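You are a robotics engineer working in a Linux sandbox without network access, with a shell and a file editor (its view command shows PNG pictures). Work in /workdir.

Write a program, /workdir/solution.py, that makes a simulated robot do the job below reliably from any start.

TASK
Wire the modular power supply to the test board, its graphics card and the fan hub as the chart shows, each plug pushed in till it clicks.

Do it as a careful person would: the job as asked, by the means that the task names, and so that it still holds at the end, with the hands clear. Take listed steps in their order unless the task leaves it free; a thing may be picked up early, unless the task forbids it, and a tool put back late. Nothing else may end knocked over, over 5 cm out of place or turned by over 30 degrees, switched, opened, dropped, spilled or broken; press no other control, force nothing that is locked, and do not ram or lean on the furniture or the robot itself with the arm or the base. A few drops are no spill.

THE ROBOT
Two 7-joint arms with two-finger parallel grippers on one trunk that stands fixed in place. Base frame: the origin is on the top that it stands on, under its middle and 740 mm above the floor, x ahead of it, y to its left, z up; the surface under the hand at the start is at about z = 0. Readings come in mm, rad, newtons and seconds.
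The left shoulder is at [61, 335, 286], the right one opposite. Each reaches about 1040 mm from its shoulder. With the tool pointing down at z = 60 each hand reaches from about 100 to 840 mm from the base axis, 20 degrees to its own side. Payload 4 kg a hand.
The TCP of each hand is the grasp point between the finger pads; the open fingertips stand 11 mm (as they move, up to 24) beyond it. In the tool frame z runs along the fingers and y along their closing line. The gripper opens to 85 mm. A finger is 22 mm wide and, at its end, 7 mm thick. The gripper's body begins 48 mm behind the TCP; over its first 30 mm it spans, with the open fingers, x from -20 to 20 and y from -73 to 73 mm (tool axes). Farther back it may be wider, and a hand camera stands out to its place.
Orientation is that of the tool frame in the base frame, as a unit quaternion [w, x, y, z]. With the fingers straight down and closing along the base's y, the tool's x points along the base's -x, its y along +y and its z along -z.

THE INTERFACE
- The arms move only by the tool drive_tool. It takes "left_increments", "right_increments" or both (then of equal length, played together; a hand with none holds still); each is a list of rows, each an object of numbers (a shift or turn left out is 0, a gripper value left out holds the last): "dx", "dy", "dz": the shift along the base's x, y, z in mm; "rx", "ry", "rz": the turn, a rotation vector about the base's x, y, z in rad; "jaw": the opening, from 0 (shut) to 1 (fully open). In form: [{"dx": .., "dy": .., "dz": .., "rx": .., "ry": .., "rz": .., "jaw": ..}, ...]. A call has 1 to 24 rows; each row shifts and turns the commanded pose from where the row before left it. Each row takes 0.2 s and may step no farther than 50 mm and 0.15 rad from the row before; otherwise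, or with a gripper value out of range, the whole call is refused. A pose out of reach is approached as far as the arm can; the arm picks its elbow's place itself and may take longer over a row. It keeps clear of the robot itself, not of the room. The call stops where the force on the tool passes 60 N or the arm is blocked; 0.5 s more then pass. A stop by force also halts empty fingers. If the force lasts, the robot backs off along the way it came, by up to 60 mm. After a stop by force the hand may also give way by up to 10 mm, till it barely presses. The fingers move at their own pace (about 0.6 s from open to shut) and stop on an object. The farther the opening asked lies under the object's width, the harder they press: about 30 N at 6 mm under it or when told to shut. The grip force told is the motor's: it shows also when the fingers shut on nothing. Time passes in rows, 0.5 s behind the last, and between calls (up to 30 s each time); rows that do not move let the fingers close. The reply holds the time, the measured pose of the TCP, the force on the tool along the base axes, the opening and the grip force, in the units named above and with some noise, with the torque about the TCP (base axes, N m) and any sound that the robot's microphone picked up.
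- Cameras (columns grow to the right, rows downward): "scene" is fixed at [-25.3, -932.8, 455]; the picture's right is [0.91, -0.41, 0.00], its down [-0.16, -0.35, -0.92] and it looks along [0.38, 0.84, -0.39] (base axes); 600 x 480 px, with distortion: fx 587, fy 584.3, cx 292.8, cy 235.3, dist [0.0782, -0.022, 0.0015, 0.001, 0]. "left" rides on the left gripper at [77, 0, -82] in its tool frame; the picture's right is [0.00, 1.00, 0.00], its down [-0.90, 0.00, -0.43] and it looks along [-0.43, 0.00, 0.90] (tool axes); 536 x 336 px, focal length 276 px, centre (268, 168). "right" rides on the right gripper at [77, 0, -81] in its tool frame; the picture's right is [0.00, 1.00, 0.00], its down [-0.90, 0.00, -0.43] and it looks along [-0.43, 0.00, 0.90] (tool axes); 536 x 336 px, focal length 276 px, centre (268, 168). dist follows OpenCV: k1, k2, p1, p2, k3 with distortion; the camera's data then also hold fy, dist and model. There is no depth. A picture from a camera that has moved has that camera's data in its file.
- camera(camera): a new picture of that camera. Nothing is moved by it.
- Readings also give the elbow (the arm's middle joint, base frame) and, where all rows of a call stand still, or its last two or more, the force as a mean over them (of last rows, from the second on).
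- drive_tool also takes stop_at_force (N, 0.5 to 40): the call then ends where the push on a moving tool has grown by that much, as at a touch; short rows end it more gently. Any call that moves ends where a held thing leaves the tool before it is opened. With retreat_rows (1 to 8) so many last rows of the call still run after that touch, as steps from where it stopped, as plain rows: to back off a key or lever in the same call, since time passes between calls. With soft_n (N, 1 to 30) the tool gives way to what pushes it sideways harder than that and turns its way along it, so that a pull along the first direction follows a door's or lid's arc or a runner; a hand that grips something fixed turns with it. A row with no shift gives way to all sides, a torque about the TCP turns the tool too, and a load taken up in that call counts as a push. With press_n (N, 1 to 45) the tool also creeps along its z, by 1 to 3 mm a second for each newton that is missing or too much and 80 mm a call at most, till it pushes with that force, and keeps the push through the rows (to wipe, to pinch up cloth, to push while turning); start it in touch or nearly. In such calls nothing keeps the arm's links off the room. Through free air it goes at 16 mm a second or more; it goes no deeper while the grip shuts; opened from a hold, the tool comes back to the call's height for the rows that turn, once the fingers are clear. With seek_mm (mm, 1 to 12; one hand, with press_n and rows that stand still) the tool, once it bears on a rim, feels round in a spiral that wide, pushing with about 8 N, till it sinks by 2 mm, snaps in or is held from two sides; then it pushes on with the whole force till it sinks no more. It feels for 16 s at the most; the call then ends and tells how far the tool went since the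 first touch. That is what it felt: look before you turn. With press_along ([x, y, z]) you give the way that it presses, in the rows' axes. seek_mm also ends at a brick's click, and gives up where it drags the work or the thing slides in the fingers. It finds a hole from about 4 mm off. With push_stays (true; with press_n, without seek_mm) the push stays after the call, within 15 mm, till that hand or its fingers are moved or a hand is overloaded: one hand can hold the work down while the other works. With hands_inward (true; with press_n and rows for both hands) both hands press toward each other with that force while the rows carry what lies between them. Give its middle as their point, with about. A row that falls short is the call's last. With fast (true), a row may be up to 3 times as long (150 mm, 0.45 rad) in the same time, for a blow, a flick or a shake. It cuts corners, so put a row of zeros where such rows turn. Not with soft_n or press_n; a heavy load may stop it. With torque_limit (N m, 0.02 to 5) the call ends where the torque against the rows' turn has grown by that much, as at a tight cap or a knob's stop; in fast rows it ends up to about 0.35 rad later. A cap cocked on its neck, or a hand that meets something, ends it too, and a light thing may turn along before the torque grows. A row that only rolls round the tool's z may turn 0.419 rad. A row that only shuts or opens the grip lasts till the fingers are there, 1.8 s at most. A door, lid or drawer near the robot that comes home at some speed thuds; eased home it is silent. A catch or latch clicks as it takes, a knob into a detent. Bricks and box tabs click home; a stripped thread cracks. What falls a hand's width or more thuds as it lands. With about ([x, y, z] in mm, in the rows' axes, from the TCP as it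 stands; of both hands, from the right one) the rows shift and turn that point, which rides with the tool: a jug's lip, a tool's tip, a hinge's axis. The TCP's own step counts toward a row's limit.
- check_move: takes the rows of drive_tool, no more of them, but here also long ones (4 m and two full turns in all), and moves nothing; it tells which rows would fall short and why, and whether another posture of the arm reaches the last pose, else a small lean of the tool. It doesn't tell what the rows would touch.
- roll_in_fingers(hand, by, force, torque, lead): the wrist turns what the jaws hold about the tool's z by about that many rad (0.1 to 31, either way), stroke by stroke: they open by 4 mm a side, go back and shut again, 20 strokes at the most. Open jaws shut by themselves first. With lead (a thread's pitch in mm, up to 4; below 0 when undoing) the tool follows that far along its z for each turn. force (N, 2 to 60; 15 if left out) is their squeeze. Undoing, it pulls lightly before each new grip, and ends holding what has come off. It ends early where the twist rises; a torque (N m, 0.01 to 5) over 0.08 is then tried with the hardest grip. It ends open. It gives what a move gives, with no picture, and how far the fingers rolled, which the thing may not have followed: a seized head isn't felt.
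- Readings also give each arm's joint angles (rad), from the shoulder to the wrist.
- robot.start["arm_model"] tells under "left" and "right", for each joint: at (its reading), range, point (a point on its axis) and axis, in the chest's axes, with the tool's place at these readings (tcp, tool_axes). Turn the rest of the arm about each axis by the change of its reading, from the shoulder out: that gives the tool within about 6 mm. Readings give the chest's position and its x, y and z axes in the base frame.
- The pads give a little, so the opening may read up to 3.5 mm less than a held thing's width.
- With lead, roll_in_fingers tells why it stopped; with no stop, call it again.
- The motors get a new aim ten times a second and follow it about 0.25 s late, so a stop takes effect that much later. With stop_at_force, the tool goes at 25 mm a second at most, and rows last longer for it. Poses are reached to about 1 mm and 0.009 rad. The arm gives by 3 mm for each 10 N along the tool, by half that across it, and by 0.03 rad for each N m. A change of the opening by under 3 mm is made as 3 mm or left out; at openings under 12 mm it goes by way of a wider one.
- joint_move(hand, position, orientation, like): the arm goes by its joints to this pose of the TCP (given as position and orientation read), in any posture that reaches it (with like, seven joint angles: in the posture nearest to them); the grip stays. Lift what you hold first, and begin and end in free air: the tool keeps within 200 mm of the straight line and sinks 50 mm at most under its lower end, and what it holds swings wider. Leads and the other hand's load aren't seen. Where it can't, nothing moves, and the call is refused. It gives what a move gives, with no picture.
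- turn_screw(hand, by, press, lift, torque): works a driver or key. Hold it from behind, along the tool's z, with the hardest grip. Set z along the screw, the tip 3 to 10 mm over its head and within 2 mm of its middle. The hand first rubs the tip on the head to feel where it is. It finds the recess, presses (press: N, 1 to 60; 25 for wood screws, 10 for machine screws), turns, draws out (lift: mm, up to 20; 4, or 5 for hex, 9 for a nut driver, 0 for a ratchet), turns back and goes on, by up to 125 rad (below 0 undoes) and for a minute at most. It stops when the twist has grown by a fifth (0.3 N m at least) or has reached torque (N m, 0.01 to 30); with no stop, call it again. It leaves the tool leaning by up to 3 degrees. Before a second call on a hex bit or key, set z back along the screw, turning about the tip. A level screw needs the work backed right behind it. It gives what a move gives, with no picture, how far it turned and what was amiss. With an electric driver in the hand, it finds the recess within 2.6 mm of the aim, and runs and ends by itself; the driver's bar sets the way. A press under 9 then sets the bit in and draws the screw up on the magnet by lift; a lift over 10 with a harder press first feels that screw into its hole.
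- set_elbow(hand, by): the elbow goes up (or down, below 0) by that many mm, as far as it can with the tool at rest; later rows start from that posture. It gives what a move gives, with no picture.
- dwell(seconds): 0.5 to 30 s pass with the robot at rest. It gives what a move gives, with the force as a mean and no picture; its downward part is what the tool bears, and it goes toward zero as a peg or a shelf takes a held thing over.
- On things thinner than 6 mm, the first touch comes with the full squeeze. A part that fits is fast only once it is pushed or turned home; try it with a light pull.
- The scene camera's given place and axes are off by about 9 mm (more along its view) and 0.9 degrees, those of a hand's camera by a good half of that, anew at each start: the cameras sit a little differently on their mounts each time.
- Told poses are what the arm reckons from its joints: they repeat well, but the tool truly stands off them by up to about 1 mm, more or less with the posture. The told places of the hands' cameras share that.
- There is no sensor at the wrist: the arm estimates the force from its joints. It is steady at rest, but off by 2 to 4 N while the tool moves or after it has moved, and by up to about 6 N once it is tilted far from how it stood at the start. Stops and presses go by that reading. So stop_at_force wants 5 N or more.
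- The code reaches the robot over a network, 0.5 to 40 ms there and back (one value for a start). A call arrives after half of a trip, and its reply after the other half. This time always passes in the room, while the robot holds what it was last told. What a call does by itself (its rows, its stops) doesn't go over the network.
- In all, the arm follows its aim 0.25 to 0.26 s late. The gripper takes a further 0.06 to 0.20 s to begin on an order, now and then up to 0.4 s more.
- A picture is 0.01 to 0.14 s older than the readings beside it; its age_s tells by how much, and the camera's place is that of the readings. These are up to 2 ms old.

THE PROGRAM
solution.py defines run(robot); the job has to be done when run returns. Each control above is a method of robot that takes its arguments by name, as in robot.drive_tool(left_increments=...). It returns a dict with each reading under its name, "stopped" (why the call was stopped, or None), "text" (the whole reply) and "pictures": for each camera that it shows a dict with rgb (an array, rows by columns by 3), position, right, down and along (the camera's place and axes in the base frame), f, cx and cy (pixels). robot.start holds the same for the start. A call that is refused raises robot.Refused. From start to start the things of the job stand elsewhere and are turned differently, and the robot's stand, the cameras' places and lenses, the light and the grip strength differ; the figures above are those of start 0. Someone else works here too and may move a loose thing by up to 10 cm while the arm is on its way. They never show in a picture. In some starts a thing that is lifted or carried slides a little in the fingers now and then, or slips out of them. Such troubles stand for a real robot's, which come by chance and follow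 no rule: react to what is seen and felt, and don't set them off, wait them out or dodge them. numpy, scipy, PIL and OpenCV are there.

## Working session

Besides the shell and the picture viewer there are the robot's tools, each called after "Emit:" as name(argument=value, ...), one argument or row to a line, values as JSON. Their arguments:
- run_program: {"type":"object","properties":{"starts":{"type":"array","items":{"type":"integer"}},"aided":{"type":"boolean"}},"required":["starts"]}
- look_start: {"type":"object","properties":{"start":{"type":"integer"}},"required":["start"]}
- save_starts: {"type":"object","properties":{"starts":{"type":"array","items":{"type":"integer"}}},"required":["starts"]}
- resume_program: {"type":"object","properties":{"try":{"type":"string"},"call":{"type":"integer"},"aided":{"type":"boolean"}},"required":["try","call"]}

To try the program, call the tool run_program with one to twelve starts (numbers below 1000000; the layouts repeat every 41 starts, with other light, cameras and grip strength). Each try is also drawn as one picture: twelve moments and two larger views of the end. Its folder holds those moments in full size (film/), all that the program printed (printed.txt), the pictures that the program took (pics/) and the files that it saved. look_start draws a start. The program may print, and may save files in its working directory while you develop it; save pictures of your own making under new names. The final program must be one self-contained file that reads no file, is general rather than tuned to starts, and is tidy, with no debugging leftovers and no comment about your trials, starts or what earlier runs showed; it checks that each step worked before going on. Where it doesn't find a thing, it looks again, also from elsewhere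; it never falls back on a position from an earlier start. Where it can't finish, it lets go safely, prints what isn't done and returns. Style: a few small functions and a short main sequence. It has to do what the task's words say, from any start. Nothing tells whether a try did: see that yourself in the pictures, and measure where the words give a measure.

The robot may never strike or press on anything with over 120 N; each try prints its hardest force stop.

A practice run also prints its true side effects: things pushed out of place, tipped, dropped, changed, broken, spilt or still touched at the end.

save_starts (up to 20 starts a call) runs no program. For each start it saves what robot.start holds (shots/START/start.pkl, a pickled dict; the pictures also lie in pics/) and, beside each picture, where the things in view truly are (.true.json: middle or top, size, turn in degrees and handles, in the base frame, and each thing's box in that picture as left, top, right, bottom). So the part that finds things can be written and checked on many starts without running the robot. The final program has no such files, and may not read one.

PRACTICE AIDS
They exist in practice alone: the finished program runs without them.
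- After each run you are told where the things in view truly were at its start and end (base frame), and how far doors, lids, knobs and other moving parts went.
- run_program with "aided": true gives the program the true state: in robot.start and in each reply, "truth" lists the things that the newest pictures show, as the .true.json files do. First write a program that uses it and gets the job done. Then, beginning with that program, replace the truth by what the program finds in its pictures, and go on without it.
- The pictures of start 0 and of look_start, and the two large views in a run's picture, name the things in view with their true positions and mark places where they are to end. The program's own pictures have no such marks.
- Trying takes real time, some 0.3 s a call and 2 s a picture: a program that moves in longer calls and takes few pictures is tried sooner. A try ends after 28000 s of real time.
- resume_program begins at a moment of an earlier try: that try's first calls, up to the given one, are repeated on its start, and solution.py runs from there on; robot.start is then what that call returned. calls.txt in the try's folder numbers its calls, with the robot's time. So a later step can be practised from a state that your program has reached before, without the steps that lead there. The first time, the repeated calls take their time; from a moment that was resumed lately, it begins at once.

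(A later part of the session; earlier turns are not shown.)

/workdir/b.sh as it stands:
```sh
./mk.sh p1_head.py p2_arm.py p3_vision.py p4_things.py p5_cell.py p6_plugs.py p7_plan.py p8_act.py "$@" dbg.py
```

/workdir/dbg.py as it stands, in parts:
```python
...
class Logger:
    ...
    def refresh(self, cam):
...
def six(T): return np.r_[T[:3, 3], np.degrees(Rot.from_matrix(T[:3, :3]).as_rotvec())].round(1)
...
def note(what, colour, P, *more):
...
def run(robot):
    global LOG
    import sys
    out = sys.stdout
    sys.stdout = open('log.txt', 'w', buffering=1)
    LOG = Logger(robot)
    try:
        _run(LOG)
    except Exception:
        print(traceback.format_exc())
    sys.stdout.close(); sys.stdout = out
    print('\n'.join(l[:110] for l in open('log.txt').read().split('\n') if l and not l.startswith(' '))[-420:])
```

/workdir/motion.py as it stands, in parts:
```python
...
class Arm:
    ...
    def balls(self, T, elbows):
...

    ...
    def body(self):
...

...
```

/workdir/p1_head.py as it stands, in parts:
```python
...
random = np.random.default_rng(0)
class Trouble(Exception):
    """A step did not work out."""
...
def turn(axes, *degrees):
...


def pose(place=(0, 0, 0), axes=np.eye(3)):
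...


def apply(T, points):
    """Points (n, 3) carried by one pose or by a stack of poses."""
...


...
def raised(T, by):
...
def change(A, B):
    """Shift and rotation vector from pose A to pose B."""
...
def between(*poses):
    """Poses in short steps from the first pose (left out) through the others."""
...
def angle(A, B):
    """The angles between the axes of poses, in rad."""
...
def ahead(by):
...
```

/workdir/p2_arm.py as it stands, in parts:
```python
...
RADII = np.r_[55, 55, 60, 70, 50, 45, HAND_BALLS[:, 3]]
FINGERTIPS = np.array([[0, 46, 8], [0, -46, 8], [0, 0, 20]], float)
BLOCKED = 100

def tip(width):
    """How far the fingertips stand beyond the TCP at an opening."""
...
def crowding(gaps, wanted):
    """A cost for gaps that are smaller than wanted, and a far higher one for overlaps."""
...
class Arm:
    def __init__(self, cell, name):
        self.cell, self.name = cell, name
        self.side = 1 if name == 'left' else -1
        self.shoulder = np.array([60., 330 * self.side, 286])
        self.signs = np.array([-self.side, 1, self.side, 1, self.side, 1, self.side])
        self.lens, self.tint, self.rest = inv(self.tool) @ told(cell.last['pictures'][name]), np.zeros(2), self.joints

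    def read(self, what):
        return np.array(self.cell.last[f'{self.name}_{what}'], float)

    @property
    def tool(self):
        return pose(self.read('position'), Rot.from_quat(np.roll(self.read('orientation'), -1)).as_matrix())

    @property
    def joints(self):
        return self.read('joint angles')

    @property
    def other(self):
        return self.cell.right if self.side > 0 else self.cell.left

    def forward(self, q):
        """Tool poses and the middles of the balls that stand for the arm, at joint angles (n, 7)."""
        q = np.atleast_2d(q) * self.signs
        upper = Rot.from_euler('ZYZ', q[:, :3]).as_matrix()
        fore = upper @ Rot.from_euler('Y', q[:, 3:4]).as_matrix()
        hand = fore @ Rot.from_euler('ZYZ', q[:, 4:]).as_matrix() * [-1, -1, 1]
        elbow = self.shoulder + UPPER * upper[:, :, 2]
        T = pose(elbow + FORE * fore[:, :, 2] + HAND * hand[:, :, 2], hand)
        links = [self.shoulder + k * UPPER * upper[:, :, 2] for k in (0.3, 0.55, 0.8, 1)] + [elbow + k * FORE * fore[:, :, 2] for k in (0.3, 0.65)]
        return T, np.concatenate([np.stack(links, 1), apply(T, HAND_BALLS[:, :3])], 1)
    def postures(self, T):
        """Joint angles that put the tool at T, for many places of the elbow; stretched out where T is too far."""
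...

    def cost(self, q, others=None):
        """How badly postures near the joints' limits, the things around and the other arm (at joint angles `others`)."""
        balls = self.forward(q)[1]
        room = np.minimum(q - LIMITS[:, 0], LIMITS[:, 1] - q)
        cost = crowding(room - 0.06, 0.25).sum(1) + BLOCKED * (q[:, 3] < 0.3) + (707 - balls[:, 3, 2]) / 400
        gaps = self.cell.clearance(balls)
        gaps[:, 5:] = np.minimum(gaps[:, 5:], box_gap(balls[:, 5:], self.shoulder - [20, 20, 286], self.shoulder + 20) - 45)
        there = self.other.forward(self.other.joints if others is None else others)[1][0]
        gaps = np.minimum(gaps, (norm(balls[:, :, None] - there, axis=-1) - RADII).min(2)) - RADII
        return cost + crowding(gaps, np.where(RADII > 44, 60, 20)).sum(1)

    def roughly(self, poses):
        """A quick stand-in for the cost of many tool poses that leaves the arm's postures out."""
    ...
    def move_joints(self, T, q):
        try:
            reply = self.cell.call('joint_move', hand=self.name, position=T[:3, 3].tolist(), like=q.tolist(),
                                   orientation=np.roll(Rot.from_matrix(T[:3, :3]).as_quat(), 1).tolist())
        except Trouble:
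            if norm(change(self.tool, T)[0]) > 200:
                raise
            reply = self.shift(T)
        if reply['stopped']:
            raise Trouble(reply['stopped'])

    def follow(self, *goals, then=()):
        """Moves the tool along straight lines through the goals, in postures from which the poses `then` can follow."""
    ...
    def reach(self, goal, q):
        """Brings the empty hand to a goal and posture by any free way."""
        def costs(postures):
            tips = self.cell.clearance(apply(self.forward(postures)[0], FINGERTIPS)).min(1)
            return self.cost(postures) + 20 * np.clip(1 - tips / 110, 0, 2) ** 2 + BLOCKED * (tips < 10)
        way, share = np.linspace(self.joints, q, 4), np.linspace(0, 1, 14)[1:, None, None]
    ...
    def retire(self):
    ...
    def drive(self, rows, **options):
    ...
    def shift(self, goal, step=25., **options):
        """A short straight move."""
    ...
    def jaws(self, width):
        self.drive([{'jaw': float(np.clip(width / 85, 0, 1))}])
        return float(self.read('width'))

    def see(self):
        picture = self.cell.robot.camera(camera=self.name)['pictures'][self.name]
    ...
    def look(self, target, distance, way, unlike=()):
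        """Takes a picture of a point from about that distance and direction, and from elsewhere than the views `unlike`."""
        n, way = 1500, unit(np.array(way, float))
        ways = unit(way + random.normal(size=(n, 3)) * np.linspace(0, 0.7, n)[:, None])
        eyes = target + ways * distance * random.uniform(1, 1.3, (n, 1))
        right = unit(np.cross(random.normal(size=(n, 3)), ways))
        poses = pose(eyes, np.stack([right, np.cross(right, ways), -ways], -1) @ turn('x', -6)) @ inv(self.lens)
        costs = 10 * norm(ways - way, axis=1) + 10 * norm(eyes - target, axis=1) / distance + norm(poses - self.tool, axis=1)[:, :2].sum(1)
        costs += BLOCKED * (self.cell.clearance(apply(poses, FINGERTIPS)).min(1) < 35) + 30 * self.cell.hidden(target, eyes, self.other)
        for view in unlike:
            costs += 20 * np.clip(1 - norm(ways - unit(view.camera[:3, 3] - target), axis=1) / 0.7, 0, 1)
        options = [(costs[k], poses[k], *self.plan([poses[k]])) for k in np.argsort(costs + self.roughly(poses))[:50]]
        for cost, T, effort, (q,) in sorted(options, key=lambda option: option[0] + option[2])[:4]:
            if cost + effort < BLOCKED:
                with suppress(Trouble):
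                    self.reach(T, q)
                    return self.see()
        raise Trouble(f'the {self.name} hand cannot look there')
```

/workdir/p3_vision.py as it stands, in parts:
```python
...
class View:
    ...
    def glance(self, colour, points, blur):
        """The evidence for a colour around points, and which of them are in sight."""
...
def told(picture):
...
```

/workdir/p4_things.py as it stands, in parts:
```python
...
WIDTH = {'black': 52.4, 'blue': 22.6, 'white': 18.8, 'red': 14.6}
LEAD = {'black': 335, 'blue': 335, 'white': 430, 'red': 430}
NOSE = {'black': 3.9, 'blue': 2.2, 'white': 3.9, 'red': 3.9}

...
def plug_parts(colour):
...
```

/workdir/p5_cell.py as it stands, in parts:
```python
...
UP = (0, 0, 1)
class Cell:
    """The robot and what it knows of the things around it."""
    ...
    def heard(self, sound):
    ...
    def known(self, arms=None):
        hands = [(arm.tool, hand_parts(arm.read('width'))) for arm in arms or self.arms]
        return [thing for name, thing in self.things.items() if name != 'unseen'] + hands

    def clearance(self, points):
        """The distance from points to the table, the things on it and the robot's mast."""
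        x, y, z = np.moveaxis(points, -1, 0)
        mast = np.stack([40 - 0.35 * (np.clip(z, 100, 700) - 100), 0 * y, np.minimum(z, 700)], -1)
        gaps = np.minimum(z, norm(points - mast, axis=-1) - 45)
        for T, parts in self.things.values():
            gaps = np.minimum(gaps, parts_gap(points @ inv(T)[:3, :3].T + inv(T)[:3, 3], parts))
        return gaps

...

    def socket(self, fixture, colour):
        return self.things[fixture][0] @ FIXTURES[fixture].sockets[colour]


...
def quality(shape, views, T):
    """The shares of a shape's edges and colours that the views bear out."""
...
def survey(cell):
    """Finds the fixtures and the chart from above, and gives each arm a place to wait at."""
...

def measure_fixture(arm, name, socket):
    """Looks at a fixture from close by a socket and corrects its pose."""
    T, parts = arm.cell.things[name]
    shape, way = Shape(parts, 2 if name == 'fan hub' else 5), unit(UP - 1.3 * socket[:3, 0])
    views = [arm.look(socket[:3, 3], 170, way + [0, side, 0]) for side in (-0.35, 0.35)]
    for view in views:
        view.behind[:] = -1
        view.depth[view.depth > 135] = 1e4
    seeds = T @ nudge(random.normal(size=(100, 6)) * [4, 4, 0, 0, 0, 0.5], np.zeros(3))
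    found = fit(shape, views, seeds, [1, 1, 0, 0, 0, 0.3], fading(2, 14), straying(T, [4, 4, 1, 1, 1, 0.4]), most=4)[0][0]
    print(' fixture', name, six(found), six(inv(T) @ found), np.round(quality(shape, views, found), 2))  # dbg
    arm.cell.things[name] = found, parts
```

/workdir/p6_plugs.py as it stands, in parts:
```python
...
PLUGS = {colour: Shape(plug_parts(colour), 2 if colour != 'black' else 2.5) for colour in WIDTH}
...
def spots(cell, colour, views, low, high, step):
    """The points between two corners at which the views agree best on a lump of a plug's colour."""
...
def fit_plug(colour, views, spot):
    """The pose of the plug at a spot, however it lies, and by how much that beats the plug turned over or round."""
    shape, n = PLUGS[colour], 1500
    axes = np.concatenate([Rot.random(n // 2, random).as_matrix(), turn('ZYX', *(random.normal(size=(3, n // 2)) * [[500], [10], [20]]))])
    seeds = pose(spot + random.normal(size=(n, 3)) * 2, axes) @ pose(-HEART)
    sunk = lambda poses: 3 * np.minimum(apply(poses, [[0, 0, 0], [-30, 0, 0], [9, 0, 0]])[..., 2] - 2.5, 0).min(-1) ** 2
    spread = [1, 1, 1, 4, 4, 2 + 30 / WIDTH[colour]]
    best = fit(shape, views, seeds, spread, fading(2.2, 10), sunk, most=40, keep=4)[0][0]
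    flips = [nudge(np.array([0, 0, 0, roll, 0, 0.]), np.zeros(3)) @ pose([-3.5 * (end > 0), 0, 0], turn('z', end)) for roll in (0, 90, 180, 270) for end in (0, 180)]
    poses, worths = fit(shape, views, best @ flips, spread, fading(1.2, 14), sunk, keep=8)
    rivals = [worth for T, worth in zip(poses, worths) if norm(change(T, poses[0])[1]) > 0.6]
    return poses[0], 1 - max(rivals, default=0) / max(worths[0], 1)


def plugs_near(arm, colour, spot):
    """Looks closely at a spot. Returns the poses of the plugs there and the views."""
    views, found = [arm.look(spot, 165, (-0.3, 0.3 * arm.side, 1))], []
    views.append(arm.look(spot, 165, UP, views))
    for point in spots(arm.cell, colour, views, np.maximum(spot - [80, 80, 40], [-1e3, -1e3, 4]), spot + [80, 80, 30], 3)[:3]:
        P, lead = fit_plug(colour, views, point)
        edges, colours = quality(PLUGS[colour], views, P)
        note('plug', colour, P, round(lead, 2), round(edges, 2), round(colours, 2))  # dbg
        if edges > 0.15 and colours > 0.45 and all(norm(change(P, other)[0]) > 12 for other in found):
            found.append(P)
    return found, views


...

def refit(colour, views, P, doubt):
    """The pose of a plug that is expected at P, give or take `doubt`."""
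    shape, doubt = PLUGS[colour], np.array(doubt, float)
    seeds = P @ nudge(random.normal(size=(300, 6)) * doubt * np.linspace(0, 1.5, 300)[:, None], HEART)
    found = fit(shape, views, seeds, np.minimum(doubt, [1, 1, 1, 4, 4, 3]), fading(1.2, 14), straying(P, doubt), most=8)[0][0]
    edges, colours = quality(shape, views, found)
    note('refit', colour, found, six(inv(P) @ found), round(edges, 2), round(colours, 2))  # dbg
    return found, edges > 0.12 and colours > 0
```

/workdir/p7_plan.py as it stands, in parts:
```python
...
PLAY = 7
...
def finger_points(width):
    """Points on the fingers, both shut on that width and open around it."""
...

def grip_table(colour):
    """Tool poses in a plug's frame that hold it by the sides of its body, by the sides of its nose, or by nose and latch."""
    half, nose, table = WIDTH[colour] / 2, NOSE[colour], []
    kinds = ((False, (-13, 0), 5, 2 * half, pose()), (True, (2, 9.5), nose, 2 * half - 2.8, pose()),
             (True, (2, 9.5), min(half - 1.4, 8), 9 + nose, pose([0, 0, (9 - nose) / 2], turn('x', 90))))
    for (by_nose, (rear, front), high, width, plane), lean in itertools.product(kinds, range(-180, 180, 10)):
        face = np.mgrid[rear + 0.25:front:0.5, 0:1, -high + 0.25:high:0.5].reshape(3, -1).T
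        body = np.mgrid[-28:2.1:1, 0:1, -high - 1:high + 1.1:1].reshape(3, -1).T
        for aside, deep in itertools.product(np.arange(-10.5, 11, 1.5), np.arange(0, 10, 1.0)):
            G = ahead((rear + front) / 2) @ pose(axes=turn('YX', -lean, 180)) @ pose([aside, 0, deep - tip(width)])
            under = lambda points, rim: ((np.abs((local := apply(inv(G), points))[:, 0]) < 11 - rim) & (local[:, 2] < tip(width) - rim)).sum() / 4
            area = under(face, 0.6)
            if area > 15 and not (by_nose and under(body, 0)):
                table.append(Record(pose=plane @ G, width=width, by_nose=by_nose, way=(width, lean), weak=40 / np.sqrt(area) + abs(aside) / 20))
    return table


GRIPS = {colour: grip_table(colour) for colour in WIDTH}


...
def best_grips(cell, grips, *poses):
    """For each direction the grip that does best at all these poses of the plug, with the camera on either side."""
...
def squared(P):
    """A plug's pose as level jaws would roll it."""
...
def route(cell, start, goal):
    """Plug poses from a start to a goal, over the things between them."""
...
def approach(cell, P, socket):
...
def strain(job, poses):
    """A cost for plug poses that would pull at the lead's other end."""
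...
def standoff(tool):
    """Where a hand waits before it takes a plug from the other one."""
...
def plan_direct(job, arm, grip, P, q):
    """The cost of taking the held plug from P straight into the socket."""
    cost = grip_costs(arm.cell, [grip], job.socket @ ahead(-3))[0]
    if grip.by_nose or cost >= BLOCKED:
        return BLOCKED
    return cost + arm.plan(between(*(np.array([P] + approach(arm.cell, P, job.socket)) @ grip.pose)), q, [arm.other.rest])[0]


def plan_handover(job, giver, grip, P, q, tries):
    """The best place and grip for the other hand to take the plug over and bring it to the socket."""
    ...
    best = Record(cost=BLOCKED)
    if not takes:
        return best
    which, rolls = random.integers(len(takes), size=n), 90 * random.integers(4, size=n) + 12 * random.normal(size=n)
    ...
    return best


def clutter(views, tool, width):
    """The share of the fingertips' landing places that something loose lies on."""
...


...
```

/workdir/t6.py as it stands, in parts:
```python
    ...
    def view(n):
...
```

View /workdir/v/a.png

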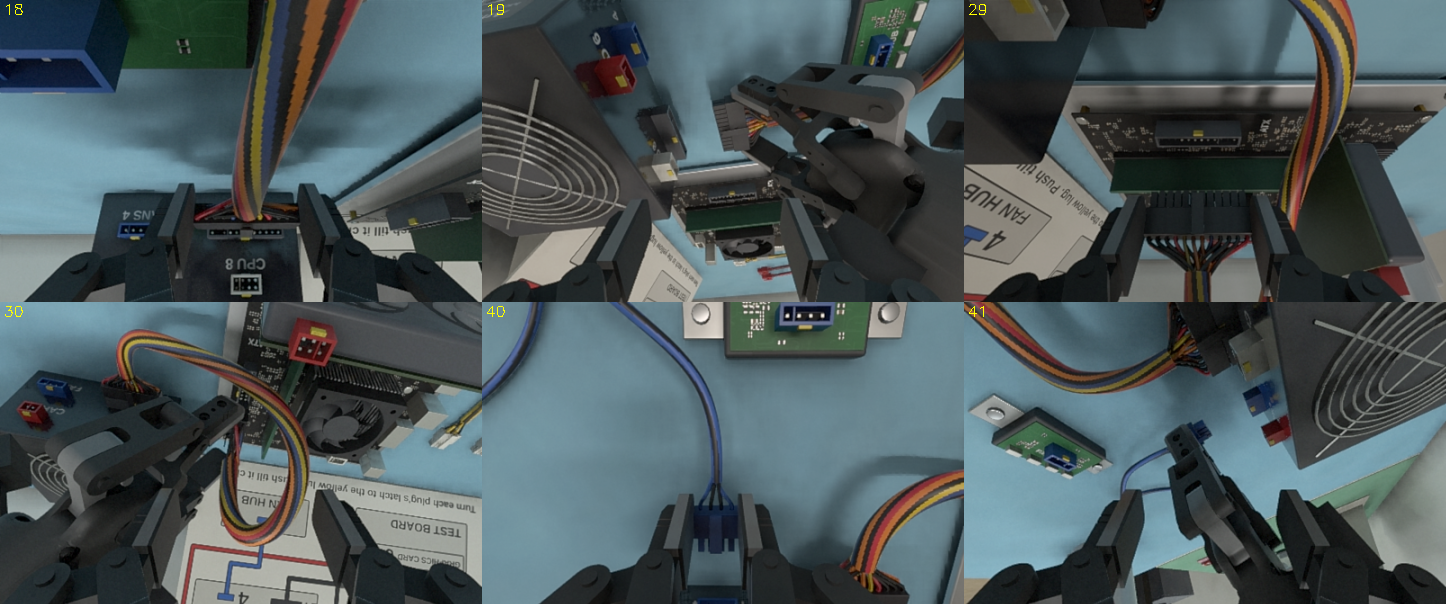

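```bash
cd /workdir && mkdir -p old1 && cp p*.py old1/ && python - <<'E'
import re
def sub(f, a, b, n=1):
    s=open(f).read(); assert s.count(a)>=1, (f,a); open(f,'w').write(s.replace(a,b) if n==0 else s.replace(a,b,n))
f='p2_arm.py'
sub(f,"FINGERTIPS = np.array([[0, 46, 8], [0, -46, 8], [0, 0, 20]], float)\n","")
sub(f,"        self.lens, self.tint, self.rest = inv(self.tool) @ told(cell.last['pictures'][name]), np.zeros(2), self.joints\n",
"        self.lens, self.tint, self.rest = inv(self.tool) @ told(cell.last['pictures'][name]), np.zeros(2), self.joints\n        self.grip = None\n")
sub(f,'''    @property
    def other(self):''','''    @property
    def width(self):
        return float(self.read('width'))

    @property
    def fingers(self):
        return [(0, side * (self.width / 2 + 4), tip(self.width) - z) for side in (-1, 1) for z in (8, 30)]

    @property
    def plug(self):
        return self.tool @ inv(self.grip.pose)

    @property
    def other(self):''')
sub(f,'''    def cost(self, q, others=None):
        """How badly postures near the joints' limits, the things around and the other arm (at joint angles `others`)."""
''','''    def room(self, points, others=None):
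        """The distance from points to the things around and to the other arm (at joint angles `others`)."""
        (tool,), (balls,) = self.other.forward(self.other.joints if others is None else others)
        gaps = norm(points[..., None, :] - np.r_[balls, apply(tool, self.other.fingers)], axis=-1) - np.r_[RADII, [12] * 4]
        return np.minimum(self.cell.clearance(points), gaps.min(-1))

    def cost(self, q, others=None):
        """How badly postures near the joints' limits and whatever the arm could touch."""
''')
sub(f,'''        gaps = self.cell.clearance(balls)
''','''        gaps = self.room(balls, others)
''')
sub(f,'''        there = self.other.forward(self.other.joints if others is None else others)[1][0]
        gaps = np.minimum(gaps, (norm(balls[:, :, None] - there, axis=-1) - RADII).min(2)) - RADII
        return cost + crowding(gaps, np.where(RADII > 44, 60, 20)).sum(1)''','''        return cost + crowding(gaps - RADII, np.where(RADII > 44, 60, 20)).sum(1)''')
sub(f,'''        except Trouble:
            if norm(change(self.tool, T)[0]) > 200:
                raise
            reply = self.shift(T)
        if reply['stopped']:
            raise Trouble(reply['stopped'])
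''','''        except Trouble:
            for step in [*self.forward(np.linspace(self.joints, q, 4)[1:3])[0], T]:
                if (reply := self.shift(step, stop_at_force=18))['stopped']:
                    break
        if reply['stopped'] or norm(change(self.tool, T)[0]) > 20:
            raise Trouble(f'the {self.name} arm did not get there: {reply["stopped"]}')
''')
sub(f,"tips = self.cell.clearance(apply(self.forward(postures)[0], FINGERTIPS)).min(1)","tips = self.room(apply(self.forward(postures)[0], self.fingers)).min(1)")
sub(f,"BLOCKED * (tips < 10)","BLOCKED * (tips < 16)")
sub(f,"random.uniform(1, 1.3, (n, 1))","random.uniform(1, 1.4, (n, 1))")
sub(f,"BLOCKED * (self.cell.clearance(apply(poses, FINGERTIPS)).min(1) < 35)","BLOCKED * (self.room(apply(poses, self.fingers)).min(1) < 45)")
sub(f,"        return float(self.read('width'))\n\n    def see","        return self.width\n\n    def see")
for f in ('p5_cell.py',): sub(f,"arm.read('width')","arm.width",0)
f='p4_things.py'
sub(f,"NOSE = {","WIRE = {'black': 12, 'blue': 6, 'white': 8, 'red': 7}\nNOSE = {")
f='p6_plugs.py'
sub(f,'''    sunk = lambda poses: 3 * np.minimum(apply(poses, [[0, 0, 0], [-30, 0, 0], [9, 0, 0]])[..., 2] - 2.5, 0).min(-1) ** 2
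''','''    sunk = lambda poses: 4 * np.minimum(apply(poses, CORNERS[colour])[..., 2].min(-1) + 0.5, 0) ** 2
''')
sub(f,"HEART =","CORNERS = {colour: [p for part in plug_parts(colour) for p in itertools.product(*zip(part.low, part.high))] for colour in WIDTH}\nHEART =")
s=open(f).read()
a=s.index("def plugs_near"); b=s.index("def refit")
s=s[:a]+'''def plugs_near(arm, colour, spot, most):
    """Looks closely at a spot and at the plugs around it. Returns their poses and the views."""
    views, aims, found = [], [], []
    for _ in range(3):
        aims.append(spot)
        views.append(arm.look(spot, 165, (-0.3, 0.3 * arm.side, 1)))
        views.append(arm.look(spot, 165, UP, views[-1:]))
        points = spots(arm.cell, colour, views, np.maximum(aims[0] - [90, 90, 40], [-1e3, -1e3, 4]), aims[0] + [90, 90, 30], 3)[:most + 1]
        spot = next((point for point in points[:most] if norm(aims - point, axis=1).min() > 35), None)
        if spot is None:
            break
    for point in points:
        P, lead = fit_plug(colour, views, point)
        edges, colours = quality(PLUGS[colour], views, P)
        note('plug', colour, P, round(lead, 2), round(edges, 2), round(colours, 2))  # dbg
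        if edges > 0.15 and colours > 0.5 and all(norm(change(P, other)[0]) > 12 for other in found):
            found.append(P)
            if len(found) == most:
                break
    return found, views


def find_plugs(cell, job):
    """Searches for the lead's loose plugs, where it is expected first and then over the whole table."""
    job.views = []
    for middle in (job.near, job.near + random.normal(size=3) * [60, 60, 0], (300, -330, 0), (300, 330, 0), (330, 0, 0)):
        arm = cell.take_turn(middle)
        job.views = job.views[-4:] + [arm.look(np.array(middle), 370, (0, 0.3 * side, 1)) for side in (arm.side, -arm.side)]
        for spot in spots(cell, job.colour, job.views, (90, -650, 6), (640, 650, 130), 5)[:2]:
            note('spot', job.colour, pose(spot))  # dbg
            with suppress(Trouble):
                found, views = plugs_near(cell.take_turn(spot), job.colour, spot, 2 if job.anchor is None else 1)
                if found:
                    return found, views
    raise Trouble(f'no loose {job.colour} plug was found')


'''+s[b:]
open(f,'w').write(s)
f='p5_cell.py'
sub(f,'''    def socket(self''','''    def take_turn(self, point):
        """The arm on the side of a point, with the other one out of its way."""
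        arm = self.left if point[1] > 0 else self.right
        arm.other.retire()
        return arm

    def socket(self''')
sub(f,'''def measure_fixture(arm, name, socket):
    """Looks at a fixture from close by a socket and corrects its pose."""
    T, parts = arm.cell.things[name]
''','''def measure_fixture(cell, name, socket):
    """Looks at a fixture from close by a socket and corrects its pose."""
    arm, (T, parts) = cell.take_turn(socket[:3, 3]), cell.things[name]
''')
sub(f,"arm.cell.things[name] = found","cell.things[name] = found")

f='p7_plan.py'
s=open(f).read()
a=s.index("def grip_table"); b=s.index("GRIPS = ")
s=s[:a]+'''def grip_table(colour):
    """Tool poses in a plug's frame that hold it by its body, by its nose or by its wires."""
    half, nose, across, table = WIDTH[colour] / 2, NOSE[colour], pose(axes=turn('x', 90)), {'body': [], 'nose': [], 'wire': []}
    holds = (('body', (-13, 0), 5, 2 * half, pose()), ('nose', (2, 9.5), nose, 2 * half - 2.8, pose()),
             ('nose', (2, 9.5), min(half - 1.4, 8), 9 + nose, raised(across, (9 - nose) / 2)),
             ('wire', (-48, -34), 3, WIRE[colour], pose()), ('wire', (-48, -34), 3, WIRE[colour], across))
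    for (kind, (rear, front), high, width, plane), lean in itertools.product(holds, range(-180, 180, 10)):
        face = np.mgrid[rear + 0.25:front:0.5, 0:1, -high + 0.25:high:0.5].reshape(3, -1).T
        spared = np.mgrid[-28:2.1, 0:1, -high - 1:high + 1.1].reshape(3, -1).T
        for aside, deep in itertools.product(np.arange(-10.5, 11, 1.5), np.arange(0, 10, 1.0)):
            G = ahead((rear + front) / 2) @ pose(axes=turn('YX', -lean, 180)) @ pose([aside, 0, deep - tip(width)])
            under = lambda points, rim: ((np.abs((local := apply(inv(G), points))[:, 0]) < 11 - rim) & (local[:, 2] < tip(width) - rim)).sum() / 4
            area = under(face, 0.6)
            if area > 15 and (kind == 'body' or not under(spared, 0)):
                table[kind].append(Record(pose=plane @ G, width=width, kind=kind, way=(width, plane[1, 1].round(), lean), weak=40 / np.sqrt(area) + abs(aside) / 20))
    return table


'''+s[b:]
s=s.replace("if grip.by_nose or cost >= BLOCKED","if grip.kind != 'body' or cost >= BLOCKED")
s=s.replace('''def plan_handover(job, giver, grip, P, q, tries):''','''def plan_handover(job, giver, grip, P, q, tries=5):''')
s=s.replace("    if not takes:\n        return best","    if grip.kind != 'nose' or not takes:\n        return best")
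a=s.index("def clutter")
s=s[:a]+'''def clutter(views, points):
    """The share of points that something loose lies on."""
    evidence, seen = np.array([view.glance('wire', points.reshape(-1, 3), 0) for view in views]).transpose(1, 0, 2)
    return np.clip(np.where(seen, evidence, 0.3).min(0), 0, 1).reshape(points.shape[:-1]).mean(-1)


def pick_options(job, arm, plug, P, views):
    """Grips on a plug, taken as lying at P, with their costs: those for the socket, those for a handover and the remaining ones."""
    cell, grips, options = arm.cell, GRIPS[job.colour], []
    for use, some in enumerate((best_grips(cell, grips['body'], P, job.socket), best_grips(cell, grips['nose'], P),
                                best_grips(cell, grips['body'], P)[:4] + best_grips(cell, grips['wire'], P)[:4])):
        for grip in some:
            tool = P @ grip.pose
            onward = raised(P, 80) if use else job.socket
            effort, chain = arm.plan([tool @ pose([0, 0, -60]), tool] + between(tool, onward @ grip.pose), None, [arm.other.rest])
            landing = [(x, side * (grip.width / 2 + y), tip(grip.width)) for x in (-10, -5, 0, 5, 10) for y in (4, 9, 14) for side in (-1, 1)]
            cost = (grip.cost + 40 * clutter(views, apply(tool, landing)) + norm(change(P, job.socket)[0]) / 8 + 25 * angle(P, plug)
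                    + 12 * job.tried.count(grip.way))
            if effort < BLOCKED:
                options.append(Record(use=use, cost=cost, effort=effort, arm=arm, grip=grip, plug=plug, level=P, postures=chain))
    return options


def plan_pick(cell, job, plugs, views):
    """Which plug to take, with which hand, grip and posture."""
    options = [option for plug, arm in itertools.product(plugs, cell.arms) for P in [squared(plug)] + [plug] * int(angle(plug, squared(plug)) > 0.1)
               for option in pick_options(job, arm, plug, P, views)]
    best = Record(total=np.inf)
    for (use, least), arm in itertools.product(enumerate((0, 15, 70)), cell.arms):
        for option in sorted((option for option in options if option.use == use and option.arm is arm), key=lambda option: option.cost + option.effort)[:5]:
            if option.cost + least < best.total:
                start = (job, arm, option.grip, option.level, option.postures[1])
                option.total = option.cost + option.effort / 2 + (plan_direct(*start) if use == 0 else plan_handover(*start).cost if use == 1 else least)
                print('  option', use, arm.name, option.grip.way, option.grip.pose[:3, 0].round(1), round(option.cost, 1), round(option.effort, 1), round(option.total, 1))  # dbg
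                best = min(best, option, key=lambda option: option.total)
    if not options:
        raise Trouble(f'no hand can get at the {job.colour} plug')
    return best


def plan_lay_down(job, arm):
    """Tool poses that bring the held plug to a free place on the table."""
    cell, P, n = arm.cell, arm.plug, 4000
    places = pose(P[:3, 3] * [1, 1, 0] + random.uniform(-250, 250, (n, 3)) * [1, 1, 0],
                  turn('ZYX', random.uniform(0, 360, n), random.uniform(-30, 60, n), 90 * random.integers(4, size=n) + 15 * random.normal(size=n)))
    lowest = apply(places, np.r_[CORNERS[job.colour], apply(arm.grip.pose, finger_points(arm.grip.width))])[..., 2].min(1)
    places[:, 2, 3] += 6 - lowest
    tools, around = places @ arm.grip.pose, places[:, None, :3, 3] * [1, 1, 0] + np.mgrid[-45:46:15, -45:46:15, 3:4].reshape(3, -1).T
    costs = (3 * angle(places, P) + norm(places[:, :3, 3] - P[:3, 3], axis=1) / 50 + strain(job, places) + 8 * np.abs(places[:, 2, 0]) + 8 * np.abs(places[:, 2, 1])
             + 10 * np.maximum(tools[:, 2, 2] + 0.7, 0) + 40 * clutter(job.views, around) + arm.roughly(raised(tools, 40))
             + 4 * crowding(cell.clearance(places[:, :3, 3] * [1, 1, 0] + [0, 0, 110]) - 20, 90) + 4 * crowding(cell.sideways(places[:, :3, 3]) - 30, 70))
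    ways = [np.array(route(cell, P, raised(places[k], 15)) + [places[k]]) @ arm.grip.pose for k in np.argsort(costs)[:15]]
    efforts = [arm.plan(between(arm.tool, *way), arm.joints)[0] for way in ways]
    return ways[np.argmin(np.sort(costs)[:15] + efforts)]
'''
s=s.replace("\n             + 4 * crowding(cell.clearance(places[:, :3, 3] * [1, 1, 0] + [0, 0, 110]) - 20, 90) + 4 * crowding(cell.sideways(places[:, :3, 3]) - 30, 70))","\n             + 4 * crowding(cell.clearance(places[:, :3, 3], table=False) - 30, 70))")
open(f,'w').write(s)
f='p5_cell.py'
sub(f,"def clearance(self, points):","def clearance(self, points, table=True):")
sub(f,"gaps = np.minimum(z, norm(","gaps = np.minimum(z if table else np.inf, norm(")
E
cat > p8_act.py <<'E'


# ---------------------------------------------------------------- handling plugs

def depth(job, P):
    """How far a plug's nose is in the socket; very negative if it is not before it."""
    x, y, z = (inv(job.socket) @ P)[:3, 3]
    return x + 9.5 if np.hypot(y, z) < 8 and angle(P, job.socket) < 0.4 else -100


def close_on(arm, grip, plug, level):
    """Shuts the jaws on a plug. They bring it to the pose `level`, unless they catch it by its edges."""
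    extra = arm.jaws(0) - grip.width
    if not -4 < extra < 4.5:
        arm.jaws(grip.width + 2 * PLAY)
        raise Trouble('the jaws missed the plug')
    arm.grip = Record(**{**vars(grip), 'pose': inv(level if extra < 0.9 else plug) @ arm.tool, 'width': arm.width, 'askew': extra >= 0.9})


def release(arm):
    arm.jaws(arm.grip.width + 2 * PLAY)
    arm.grip = None


def check_hold(arm):
    if arm.width < max(arm.grip.width - 4.5, 1):
        arm.grip = None
        raise Trouble('the plug slipped out of the fingers')


def pick(cell, job):
    """Finds a loose plug of the job's lead and lifts it. Returns the arm that holds it."""
    choice = plan_pick(cell, job, *find_plugs(cell, job))
    arm, grip = choice.arm, choice.grip
    print(' pick', choice.use, arm.name, grip.kind, grip.way, six(choice.plug), round(choice.total))  # dbg
    job.near = choice.plug[:3, 3]
    job.tried.append(grip.way)
    arm.other.retire()
    arm.jaws(grip.width + 2 * PLAY)
    arm.reach(choice.level @ grip.pose @ pose([0, 0, -60]), choice.postures[0])
    arm.shift(choice.level @ grip.pose @ pose([0, 0, -30]))
    seen, there = refit(job.colour, [arm.see()], choice.plug, [0.8, 0.8, 0.4, 2, 2, 2])
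    if not there:
        raise Trouble('the plug is no longer there')
    plug, level = (pose(seen[:3, 3], P[:3, :3]) for P in (choice.plug, choice.level))
    arm.shift(level @ grip.pose @ pose([0, 0, -15]))
    arm.shift(level @ grip.pose, 3, stop_at_force=8)
    close_on(arm, grip, plug, level)
    arm.shift(pose(-20 * job.socket[:3, 0] if depth(job, plug) > -2 else [0, 0, 25]) @ arm.tool)
    return arm


def gauge(job, arm, views):
    """Corrects the grip by how the plug is seen to sit in the fingers."""
    check_hold(arm)
    loose = 8 if arm.grip.askew else 1.5
    doubt = [2.5, 1, 2.5, loose, 10, loose] if abs(arm.grip.pose[1, 1]) > 0.7 else [2.5, 2.5, 1, loose, loose, 10]
    arm.grip.pose = inv(refit(job.colour, views, arm.plug, doubt)[0]) @ arm.tool


def hand_over(job, giver):
    """Passes the plug to the other hand and returns that arm."""
    taker, plan = giver.other, plan_handover(job, giver, giver.grip, giver.plug, giver.joints, 30)
    if plan.cost >= BLOCKED:
        raise Trouble('the plug must be taken anew')
    print(' handover', round(plan.cost), six(plan.place), plan.take.way, plan.take.pose[:3, 0].round(1))  # dbg
    giver.follow(*(np.array(route(giver.cell, giver.plug, plan.place)) @ giver.grip.pose))
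    taker.jaws(plan.take.width + 3 * PLAY)
    taker.reach(standoff(plan.place @ plan.take.pose), plan.posture)
    gauge(job, giver, [giver.see(), taker.see()])
    giver.shift(plan.place @ giver.grip.pose)
    taker.shift(plan.place @ plan.take.pose @ pose([0, 0, -22]))
    gauge(job, giver, [giver.see(), taker.see()])
    P, away = giver.plug, giver.plug @ ahead(12) @ giver.grip.pose @ pose([0, 0, -20])
    taker.shift(P @ plan.take.pose, 3, stop_at_force=8)
    close_on(taker, plan.take, P, P)
    release(giver)
    giver.shift(away)
    giver.shift(away @ pose([0, 0, -60]))
    giver.retire()
    return taker


def bring(job, arm):
    """Carries the held plug before its socket and has both cameras tell how it sits in the fingers."""
    socket = job.socket
    *way, last = np.array(approach(arm.cell, arm.plug, socket)) @ arm.grip.pose
    arm.follow(*way, then=[last])
    check_hold(arm)
    views = [arm.see()]
    with suppress(Trouble):
        side = socket[:3, 1] * np.sign(socket[:3, 1] @ (arm.other.shoulder - socket[:3, 3]))
        views.append(arm.other.look(apply(arm.plug, [6., 0, 0]), 190, side + 0.6 * socket[:3, 2] + [0, 0, 0.5], views))
    arm.other.retire()
    gauge(job, arm, views)


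def unload(arm, idle):
    """Gives way until the hand bears no more than `idle`."""
    for _ in range(8):
        force = arm.read('contact_force') - idle
        if norm(force) < 4:
            break
        arm.drive([dict(zip(('dx', 'dy', 'dz'), (0.4 * force).tolist()))])


def press(job, arm, forces, **options):
    """Pushes into the socket ever harder, until the click."""
    for force in forces:
        if not arm.cell.heard('snap'):
            arm.drive([{}] * 5, press_n=force, press_along=job.socket[:3, 0].tolist(), **options)


def push_from_behind(job, arm):
    """Pushes a plug that sticks in its socket home, with the jaws closed behind its body."""
    tool, width = arm.tool, arm.grip.width
    release(arm)
    arm.shift(pose(-25 * job.socket[:3, 0]) @ tool)
    arm.jaws(max(width - 16, WIRE[job.colour] + 2))
    idle = arm.read('contact_force')
    arm.shift(tool, 2, stop_at_force=6)
    press(job, arm, (20, 30, 38, 45))
    unload(arm, idle)
    arm.jaws(width + 2 * PLAY)


def insert(job, arm):
    """Lines the held plug up with its socket and pushes it in till it clicks."""
    for _ in range(2):
        arm.shift(job.socket @ ahead(-14) @ arm.grip.pose)
    arm.cell.sounds.clear()
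    idle = arm.read('contact_force')
    note('ready', job.colour, arm.plug, LOG.refresh(arm.name))  # dbg
    arm.shift(job.socket @ ahead(1) @ arm.grip.pose, 1, stop_at_force=6)
    d = [depth(job, arm.plug)]  # dbg
    press(job, arm, (12,))
    d += [depth(job, arm.plug)]  # dbg
    if depth(job, arm.plug) < 2:
        press(job, arm, (14,), seek_mm=4)
        d += ['seek', depth(job, arm.plug)]  # dbg
    press(job, arm, (18, 23))
    print(' depth', *[k if k == 'seek' else round(k, 1) for k in d + [depth(job, arm.plug)]], (inv(job.socket) @ arm.plug)[1:3, 3].round(1), arm.cell.heard('snap'))  # dbg
    unload(arm, idle)
    if arm.cell.heard('snap'):
        release(arm)
    elif depth(job, arm.plug) > 1.5:
        push_from_behind(job, arm)
    if not arm.cell.heard('snap'):
        raise Trouble('the plug did not click')


def free_hands(cell, job):
    """Lays down what the hands still hold and brings the arms to their waiting places."""
    for arm in sorted(cell.arms, key=lambda arm: arm.grip is not None):
        with suppress(Trouble):
            if arm.grip:
                check_hold(arm)
                if depth(job, arm.plug) > -20:
                    arm.shift(pose(-35 * job.socket[:3, 0]) @ arm.tool)
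                arm.follow(*(way := plan_lay_down(job, arm))[:-1])
                arm.shift(way[-1], 3, stop_at_force=8)
                job.near = arm.plug[:3, 3]
                print(' laid', six(arm.plug))  # dbg
        with suppress(Trouble):
            if arm.grip:
                release(arm)
            if arm.room(apply(arm.tool, arm.fingers)).min() < 45:
                arm.shift(arm.tool @ pose([0, 0, -70]))
            arm.retire()


def connect(cell, job):
    """One attempt to put a plug of the job's lead into the job's socket."""
    measure_fixture(cell, job.fixture, cell.socket(job.fixture, job.colour))
    job.socket = cell.socket(job.fixture, job.colour)
    job.anchor = next((cell.things[key][0] for key in cell.things if key[1] == job.colour), None)
    job.takes = best_grips(cell, GRIPS[job.colour]['body'], job.socket)
    arm = pick(cell, job)
    if arm.grip.kind != 'wire':
        gauge(job, arm, [arm.see()])
    if plan_direct(job, arm, arm.grip, arm.plug, arm.joints) >= BLOCKED:
        arm = hand_over(job, arm)
    bring(job, arm)
    insert(job, arm)
    cell.things[job.fixture, job.colour] = job.socket, plug_parts(job.colour)


def run(robot):
    cell = Cell(robot)
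    survey(cell)
    near = {colour: np.array([330., 300 * side, 0]) for colour, side in zip(WIDTH, (-1, -1, 1, 1))}
    for colour, fixture in (('black', 'power supply'), ('black', 'test board'), ('blue', 'power supply'), ('blue', 'fan hub'),
                            ('white', 'test board'), ('white', 'power supply'), ('red', 'test board'), ('red', 'power supply')):
        job = Record(colour=colour, fixture=fixture, near=near[colour], tried=[])
        for attempt in range(4):
            print(' JOB', colour, fixture, attempt)  # dbg
            try:
                connect(cell, job)
                near[colour] = (job.near + job.socket[:3, 3]) / 2 * [1, 1, 0]
                print(f'ok {colour[:3]}-{fixture[0]}')  # dbg
                break
            except Trouble as trouble:
                print(f'{colour[:3]}-{fixture[0]}: {trouble}')
            finally:
                free_hands(cell, job)
E
python - <<'E'
s=open('/workdir/dbg.py').read()
s=s.replace("""    print('\\n'.join(l[:110] for l in open('log.txt').read().split('\\n') if l and not l.startswith(' '))[-420:])""","""    text = open('log.txt').read()
    print(text.count('\\nok '), 'ok;', text.count("'pop"), 'pops;', '; '.join(l[:60] for l in text.split('\\n') if l and not l.startswith((' ', 'ok', 'bench')))[-330:])""")
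open('/workdir/dbg.py','w').write(s)
E
cat > lg.sh <<'E'
#!/bin/bash
# brief log
grep -vE '^    #|option|^  spot|^  File|^    [a-z~^]' runs/$1/log.txt | cut -c1-${2:-150}
E
chmod +x lg.sh; ./b.sh && time python -c "import solution"; grep -n "by_nose\|FINGERTIPS\|seated" p*.py
```

```text
p1_head.py:4:A socket's frame is that of the plug seated in it.
p5_cell.py:13:        self.seated, self.sounds = {}, []
real	0m5.834s
user	0m5.910s
sys	0m0.068s
```

```bash
cd /workdir && sed -i "s/self.seated, self.sounds = {}, \[\]/self.sounds = []/" p5_cell.py && ./b.sh
```

```text
(no output)
```

Emit:
run_program(
  starts=[17,10,3,9],
  aided=true,
)

```text
start 17: the program ran to its end; ended at 1948 s after 1137 calls; force stops 4, the hardest at 77 N; side effects: none; picture: runs/017_start17/film.png
truly, at the start (base frame, mm): twenty-four-pin power lead middle [307.0, -302.0, 6.0]; black twenty-four-pin plug middle [374.0, -223.0, 7.0], turned -65.0 degrees; black twenty-four-pin plug middle [411.0, -301.0, 7.0], turned -65.0 degrees; eight-pin power lead middle [239.0, 295.0, 6.0]; white eight-pin plug middle [357.0, 275.0, 7.0], turned -109.0 degrees; white eight-pin plug middle [333.0, 232.0, 7.0], turned -109.0 degrees; six-pin power lead middle [341.0, 289.0, 4.0]; red six-pin plug middle [451.0, 292.0, 7.0], turned -102.0 degrees; red six-pin plug middle [441.0, 243.0, 7.0], turned -102.0 degrees; four-pin power lead middle [324.0, -460.0, 3.0]; blue four-pin plug middle [419.0, -469.0, 7.0], turned -112.0 degrees; blue four-pin plug middle [399.0, -519.0, 7.0], turned -112.0 degrees; wiring chart middle [611.0, 227.0, 133.0], turned -93.0 degrees
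truly, at the end (base frame, mm): twenty-four-pin power lead middle [318.0, -72.0, 66.0]; black twenty-four-pin plug middle [418.0, -107.0, 30.0], turned -90.0 degrees; black twenty-four-pin plug middle [314.0, -78.0, 24.0], turned 136.0 degrees; eight-pin power lead middle [411.0, -10.0, 55.0]; white eight-pin plug middle [418.0, -107.0, 67.0], turned -89.0 degrees; white eight-pin plug middle [464.0, 117.0, 42.0], turned -89.0 degrees; six-pin power lead middle [357.0, -97.0, 144.0]; red six-pin plug middle [419.0, -183.0, 67.0], turned -90.0 degrees; red six-pin plug middle [299.0, 11.0, 128.0], turned 90.0 degrees; four-pin power lead middle [292.0, -156.0, 48.0]; blue four-pin plug middle [418.0, -183.0, 32.0], turned -92.0 degrees; blue four-pin plug middle [280.0, -143.0, 41.0], turned -90.0 degrees; wiring chart middle [611.0, 227.0, 133.0], turned -93.0 degrees
6 ok; 0 pops; ck; bla-t: the left arm did not get there: stopped (left hand): ; bla-t: the left arm did not get there: stopped (left hand): ; blu-p: the left arm did not get there: stopped (left hand): ; blu-f: the plug did not click; blu-f: no loose blue plug was found; blu-f: no loose blue plug was found; blu-f: no loose blue plug was found

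start 10: the program ran to its end; ended at 2827 s after 1663 calls; force stops 2, the hardest at 70 N; side effects: none; picture: runs/017_start10/film.png
truly, at the start (base frame, mm): twenty-four-pin power lead middle [310.0, -333.0, 6.0]; black twenty-four-pin plug middle [379.0, -256.0, 7.0], turned -66.0 degrees; black twenty-four-pin plug middle [414.0, -334.0, 7.0], turned -66.0 degrees; eight-pin power lead middle [243.0, 220.0, 4.0]; white eight-pin plug middle [350.0, 267.0, 7.0], turned -79.0 degrees; white eight-pin plug middle [360.0, 216.0, 7.0], turned -79.0 degrees; six-pin power lead middle [218.0, 382.0, 4.0]; red six-pin plug middle [327.0, 375.0, 7.0], turned -107.0 degrees; red six-pin plug middle [313.0, 327.0, 7.0], turned -107.0 degrees; four-pin power lead middle [268.0, -455.0, 3.0]; blue four-pin plug middle [363.0, -448.0, 7.0], turned -102.0 degrees; blue four-pin plug middle [352.0, -501.0, 7.0], turned -102.0 degrees; wiring chart middle [605.0, 217.0, 133.0], turned -88.0 degrees
truly, at the end (base frame, mm): twenty-four-pin power lead middle [301.0, -132.0, 53.0]; black twenty-four-pin plug middle [418.0, -106.0, 33.0], turned -92.0 degrees; black twenty-four-pin plug middle [351.0, -141.0, 54.0], turned 106.0 degrees; eight-pin power lead middle [366.0, -18.0, 36.0]; white eight-pin plug middle [483.0, 47.0, 24.0], turned -72.0 degrees; white eight-pin plug middle [418.0, -108.0, 64.0], turned -86.0 degrees; six-pin power lead middle [334.0, -85.0, 88.0]; red six-pin plug middle [391.0, -187.0, 38.0], turned -96.0 degrees; red six-pin plug middle [299.0, 11.0, 127.0], turned 90.0 degrees; four-pin power lead middle [303.0, -139.0, 43.0]; blue four-pin plug middle [418.0, -183.0, 31.0], turned -90.0 degrees; blue four-pin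 plug middle [278.0, -143.0, 40.0], turned -90.0 degrees; wiring chart middle [605.0, 217.0, 133.0], turned -88.0 degrees
5 ok; 1 pops;  plug was found; whi-t: the plug did not click; whi-t: the left arm did not get there: stopped (left hand): ; whi-t: the plug did not click; whi-t: the plug did not click; red-p: the plug must be taken anew; red-p: the right arm did not get there: stopped (right hand); red-p: the plug did not click; red-p: the plug did not click

start 3: the program ran to its end; ended at 1623 s after 951 calls; force stops 0; side effects: none; picture: runs/017_start3/film.png
truly, at the start (base frame, mm): twenty-four-pin power lead middle [353.0, -325.0, 6.0]; black twenty-four-pin plug middle [426.0, -252.0, 7.0], turned -70.0 degrees; black twenty-four-pin plug middle [456.0, -333.0, 7.0], turned -70.0 degrees; eight-pin power lead middle [250.0, 298.0, 4.0]; white eight-pin plug middle [363.0, 329.0, 7.0], turned -88.0 degrees; white eight-pin plug middle [365.0, 277.0, 7.0], turned -88.0 degrees; six-pin power lead middle [210.0, 410.0, 4.0]; red six-pin plug middle [312.0, 450.0, 7.0], turned -82.0 degrees; red six-pin plug middle [319.0, 400.0, 7.0], turned -82.0 degrees; four-pin power lead middle [190.0, -412.0, 3.0]; blue four-pin plug middle [265.0, -353.0, 7.0], turned -68.0 degrees; blue four-pin plug middle [285.0, -403.0, 7.0], turned -68.0 degrees; wiring chart middle [572.0, 221.0, 133.0], turned -88.0 degrees
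truly, at the end (base frame, mm): twenty-four-pin power lead middle [416.0, 85.0, 75.0]; black twenty-four-pin plug middle [390.0, 3.0, 26.0], turned 157.0 degrees; black twenty-four-pin plug middle [353.0, 46.0, 51.0], turned 179.0 degrees; eight-pin power lead middle [347.0, 56.0, 58.0]; white eight-pin plug middle [369.0, -57.0, 65.0], turned -90.0 degrees; white eight-pin plug middle [413.0, 167.0, 42.0], turned -90.0 degrees; six-pin power lead middle [296.0, 91.0, 96.0]; red six-pin plug middle [274.0, 231.0, 13.0], turned 145.0 degrees; red six-pin plug middle [250.0, 62.0, 126.0], turned 90.0 degrees; four-pin power lead middle [282.0, -107.0, 78.0]; blue four-pin plug middle [229.0, -93.0, 36.0], turned -90.0 degrees; blue four-pin plug middle [369.0, -133.0, 31.0], turned -90.0 degrees; wiring chart middle [572.0, 221.0, 133.0], turned -88.0 degrees
6 ok; 1 pops; not get there: None; bla-t: the left arm did not get there: None; whi-p: the left arm did not get there: stopped (left hand): ; whi-p: the plug slipped out of the fingers; red-p: no hand can get at the red plug; red-p: no hand can get at the red plug; red-p: no hand can get at the red plug; red-p: no hand can get at the red plug

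start 9: the program ran to its end; ended at 2286 s after 1294 calls; force stops 0; side effects: none; picture: runs/017_start9/film.png
truly, at the start (base frame, mm): twenty-four-pin power lead middle [195.0, -414.0, 6.0]; black twenty-four-pin plug middle [259.0, -333.0, 7.0], turned -63.0 degrees; black twenty-four-pin plug middle [298.0, -410.0, 7.0], turned -63.0 degrees; eight-pin power lead middle [120.0, 172.0, 6.0]; white eight-pin plug middle [227.0, 219.0, 8.0], turned -79.0 degrees; six-pin power lead middle [252.0, 222.0, 4.0]; red six-pin plug middle [341.0, 285.0, 7.0], turned -67.0 degrees; red six-pin plug middle [361.0, 239.0, 7.0], turned -68.0 degrees; four-pin power lead middle [330.0, -517.0, 3.0]; blue four-pin plug middle [421.0, -487.0, 7.0], turned -88.0 degrees; blue four-pin plug middle [423.0, -541.0, 7.0], turned -88.0 degrees; wiring chart middle [517.0, 139.0, 133.0], turned -94.0 degrees
truly, at the end (base frame, mm): twenty-four-pin power lead middle [453.0, -498.0, 15.0]; black twenty-four-pin plug middle [557.0, -487.0, 7.0], turned -110.0 degrees; black twenty-four-pin plug middle [453.0, -593.0, 13.0], turned 140.0 degrees; eight-pin power lead middle [298.0, -48.0, 63.0]; white eight-pin plug middle [319.0, -157.0, 66.0], turned -90.0 degrees; white eight-pin plug middle [363.0, 67.0, 42.0], turned -89.0 degrees; six-pin power lead middle [269.0, -5.0, 112.0]; red six-pin plug middle [289.0, 127.0, 18.0], turned 126.0 degrees; red six-pin plug middle [199.0, -38.0, 126.0], turned 91.0 degrees; four-pin power lead middle [190.0, -240.0, 28.0]; blue four-pin plug middle [179.0, -193.0, 36.0], turned -90.0 degrees; blue four-pin plug middle [275.0, -355.0, 12.0], turned -40.0 degrees; wiring chart middle [517.0, 139.0, 133.0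], turned -94.0 degrees
4 ok; 0 pops; he plug slipped out of the fingers; blu-p: the jaws missed the plug; blu-p: the plug must be taken anew; blu-p: the plug must be taken anew; whi-p: the plug did not click; red-p: no hand can get at the red plug; red-p: no hand can get at the red plug; red-p: no hand can get at the red plug; red-p: no hand can get at the red plug
```

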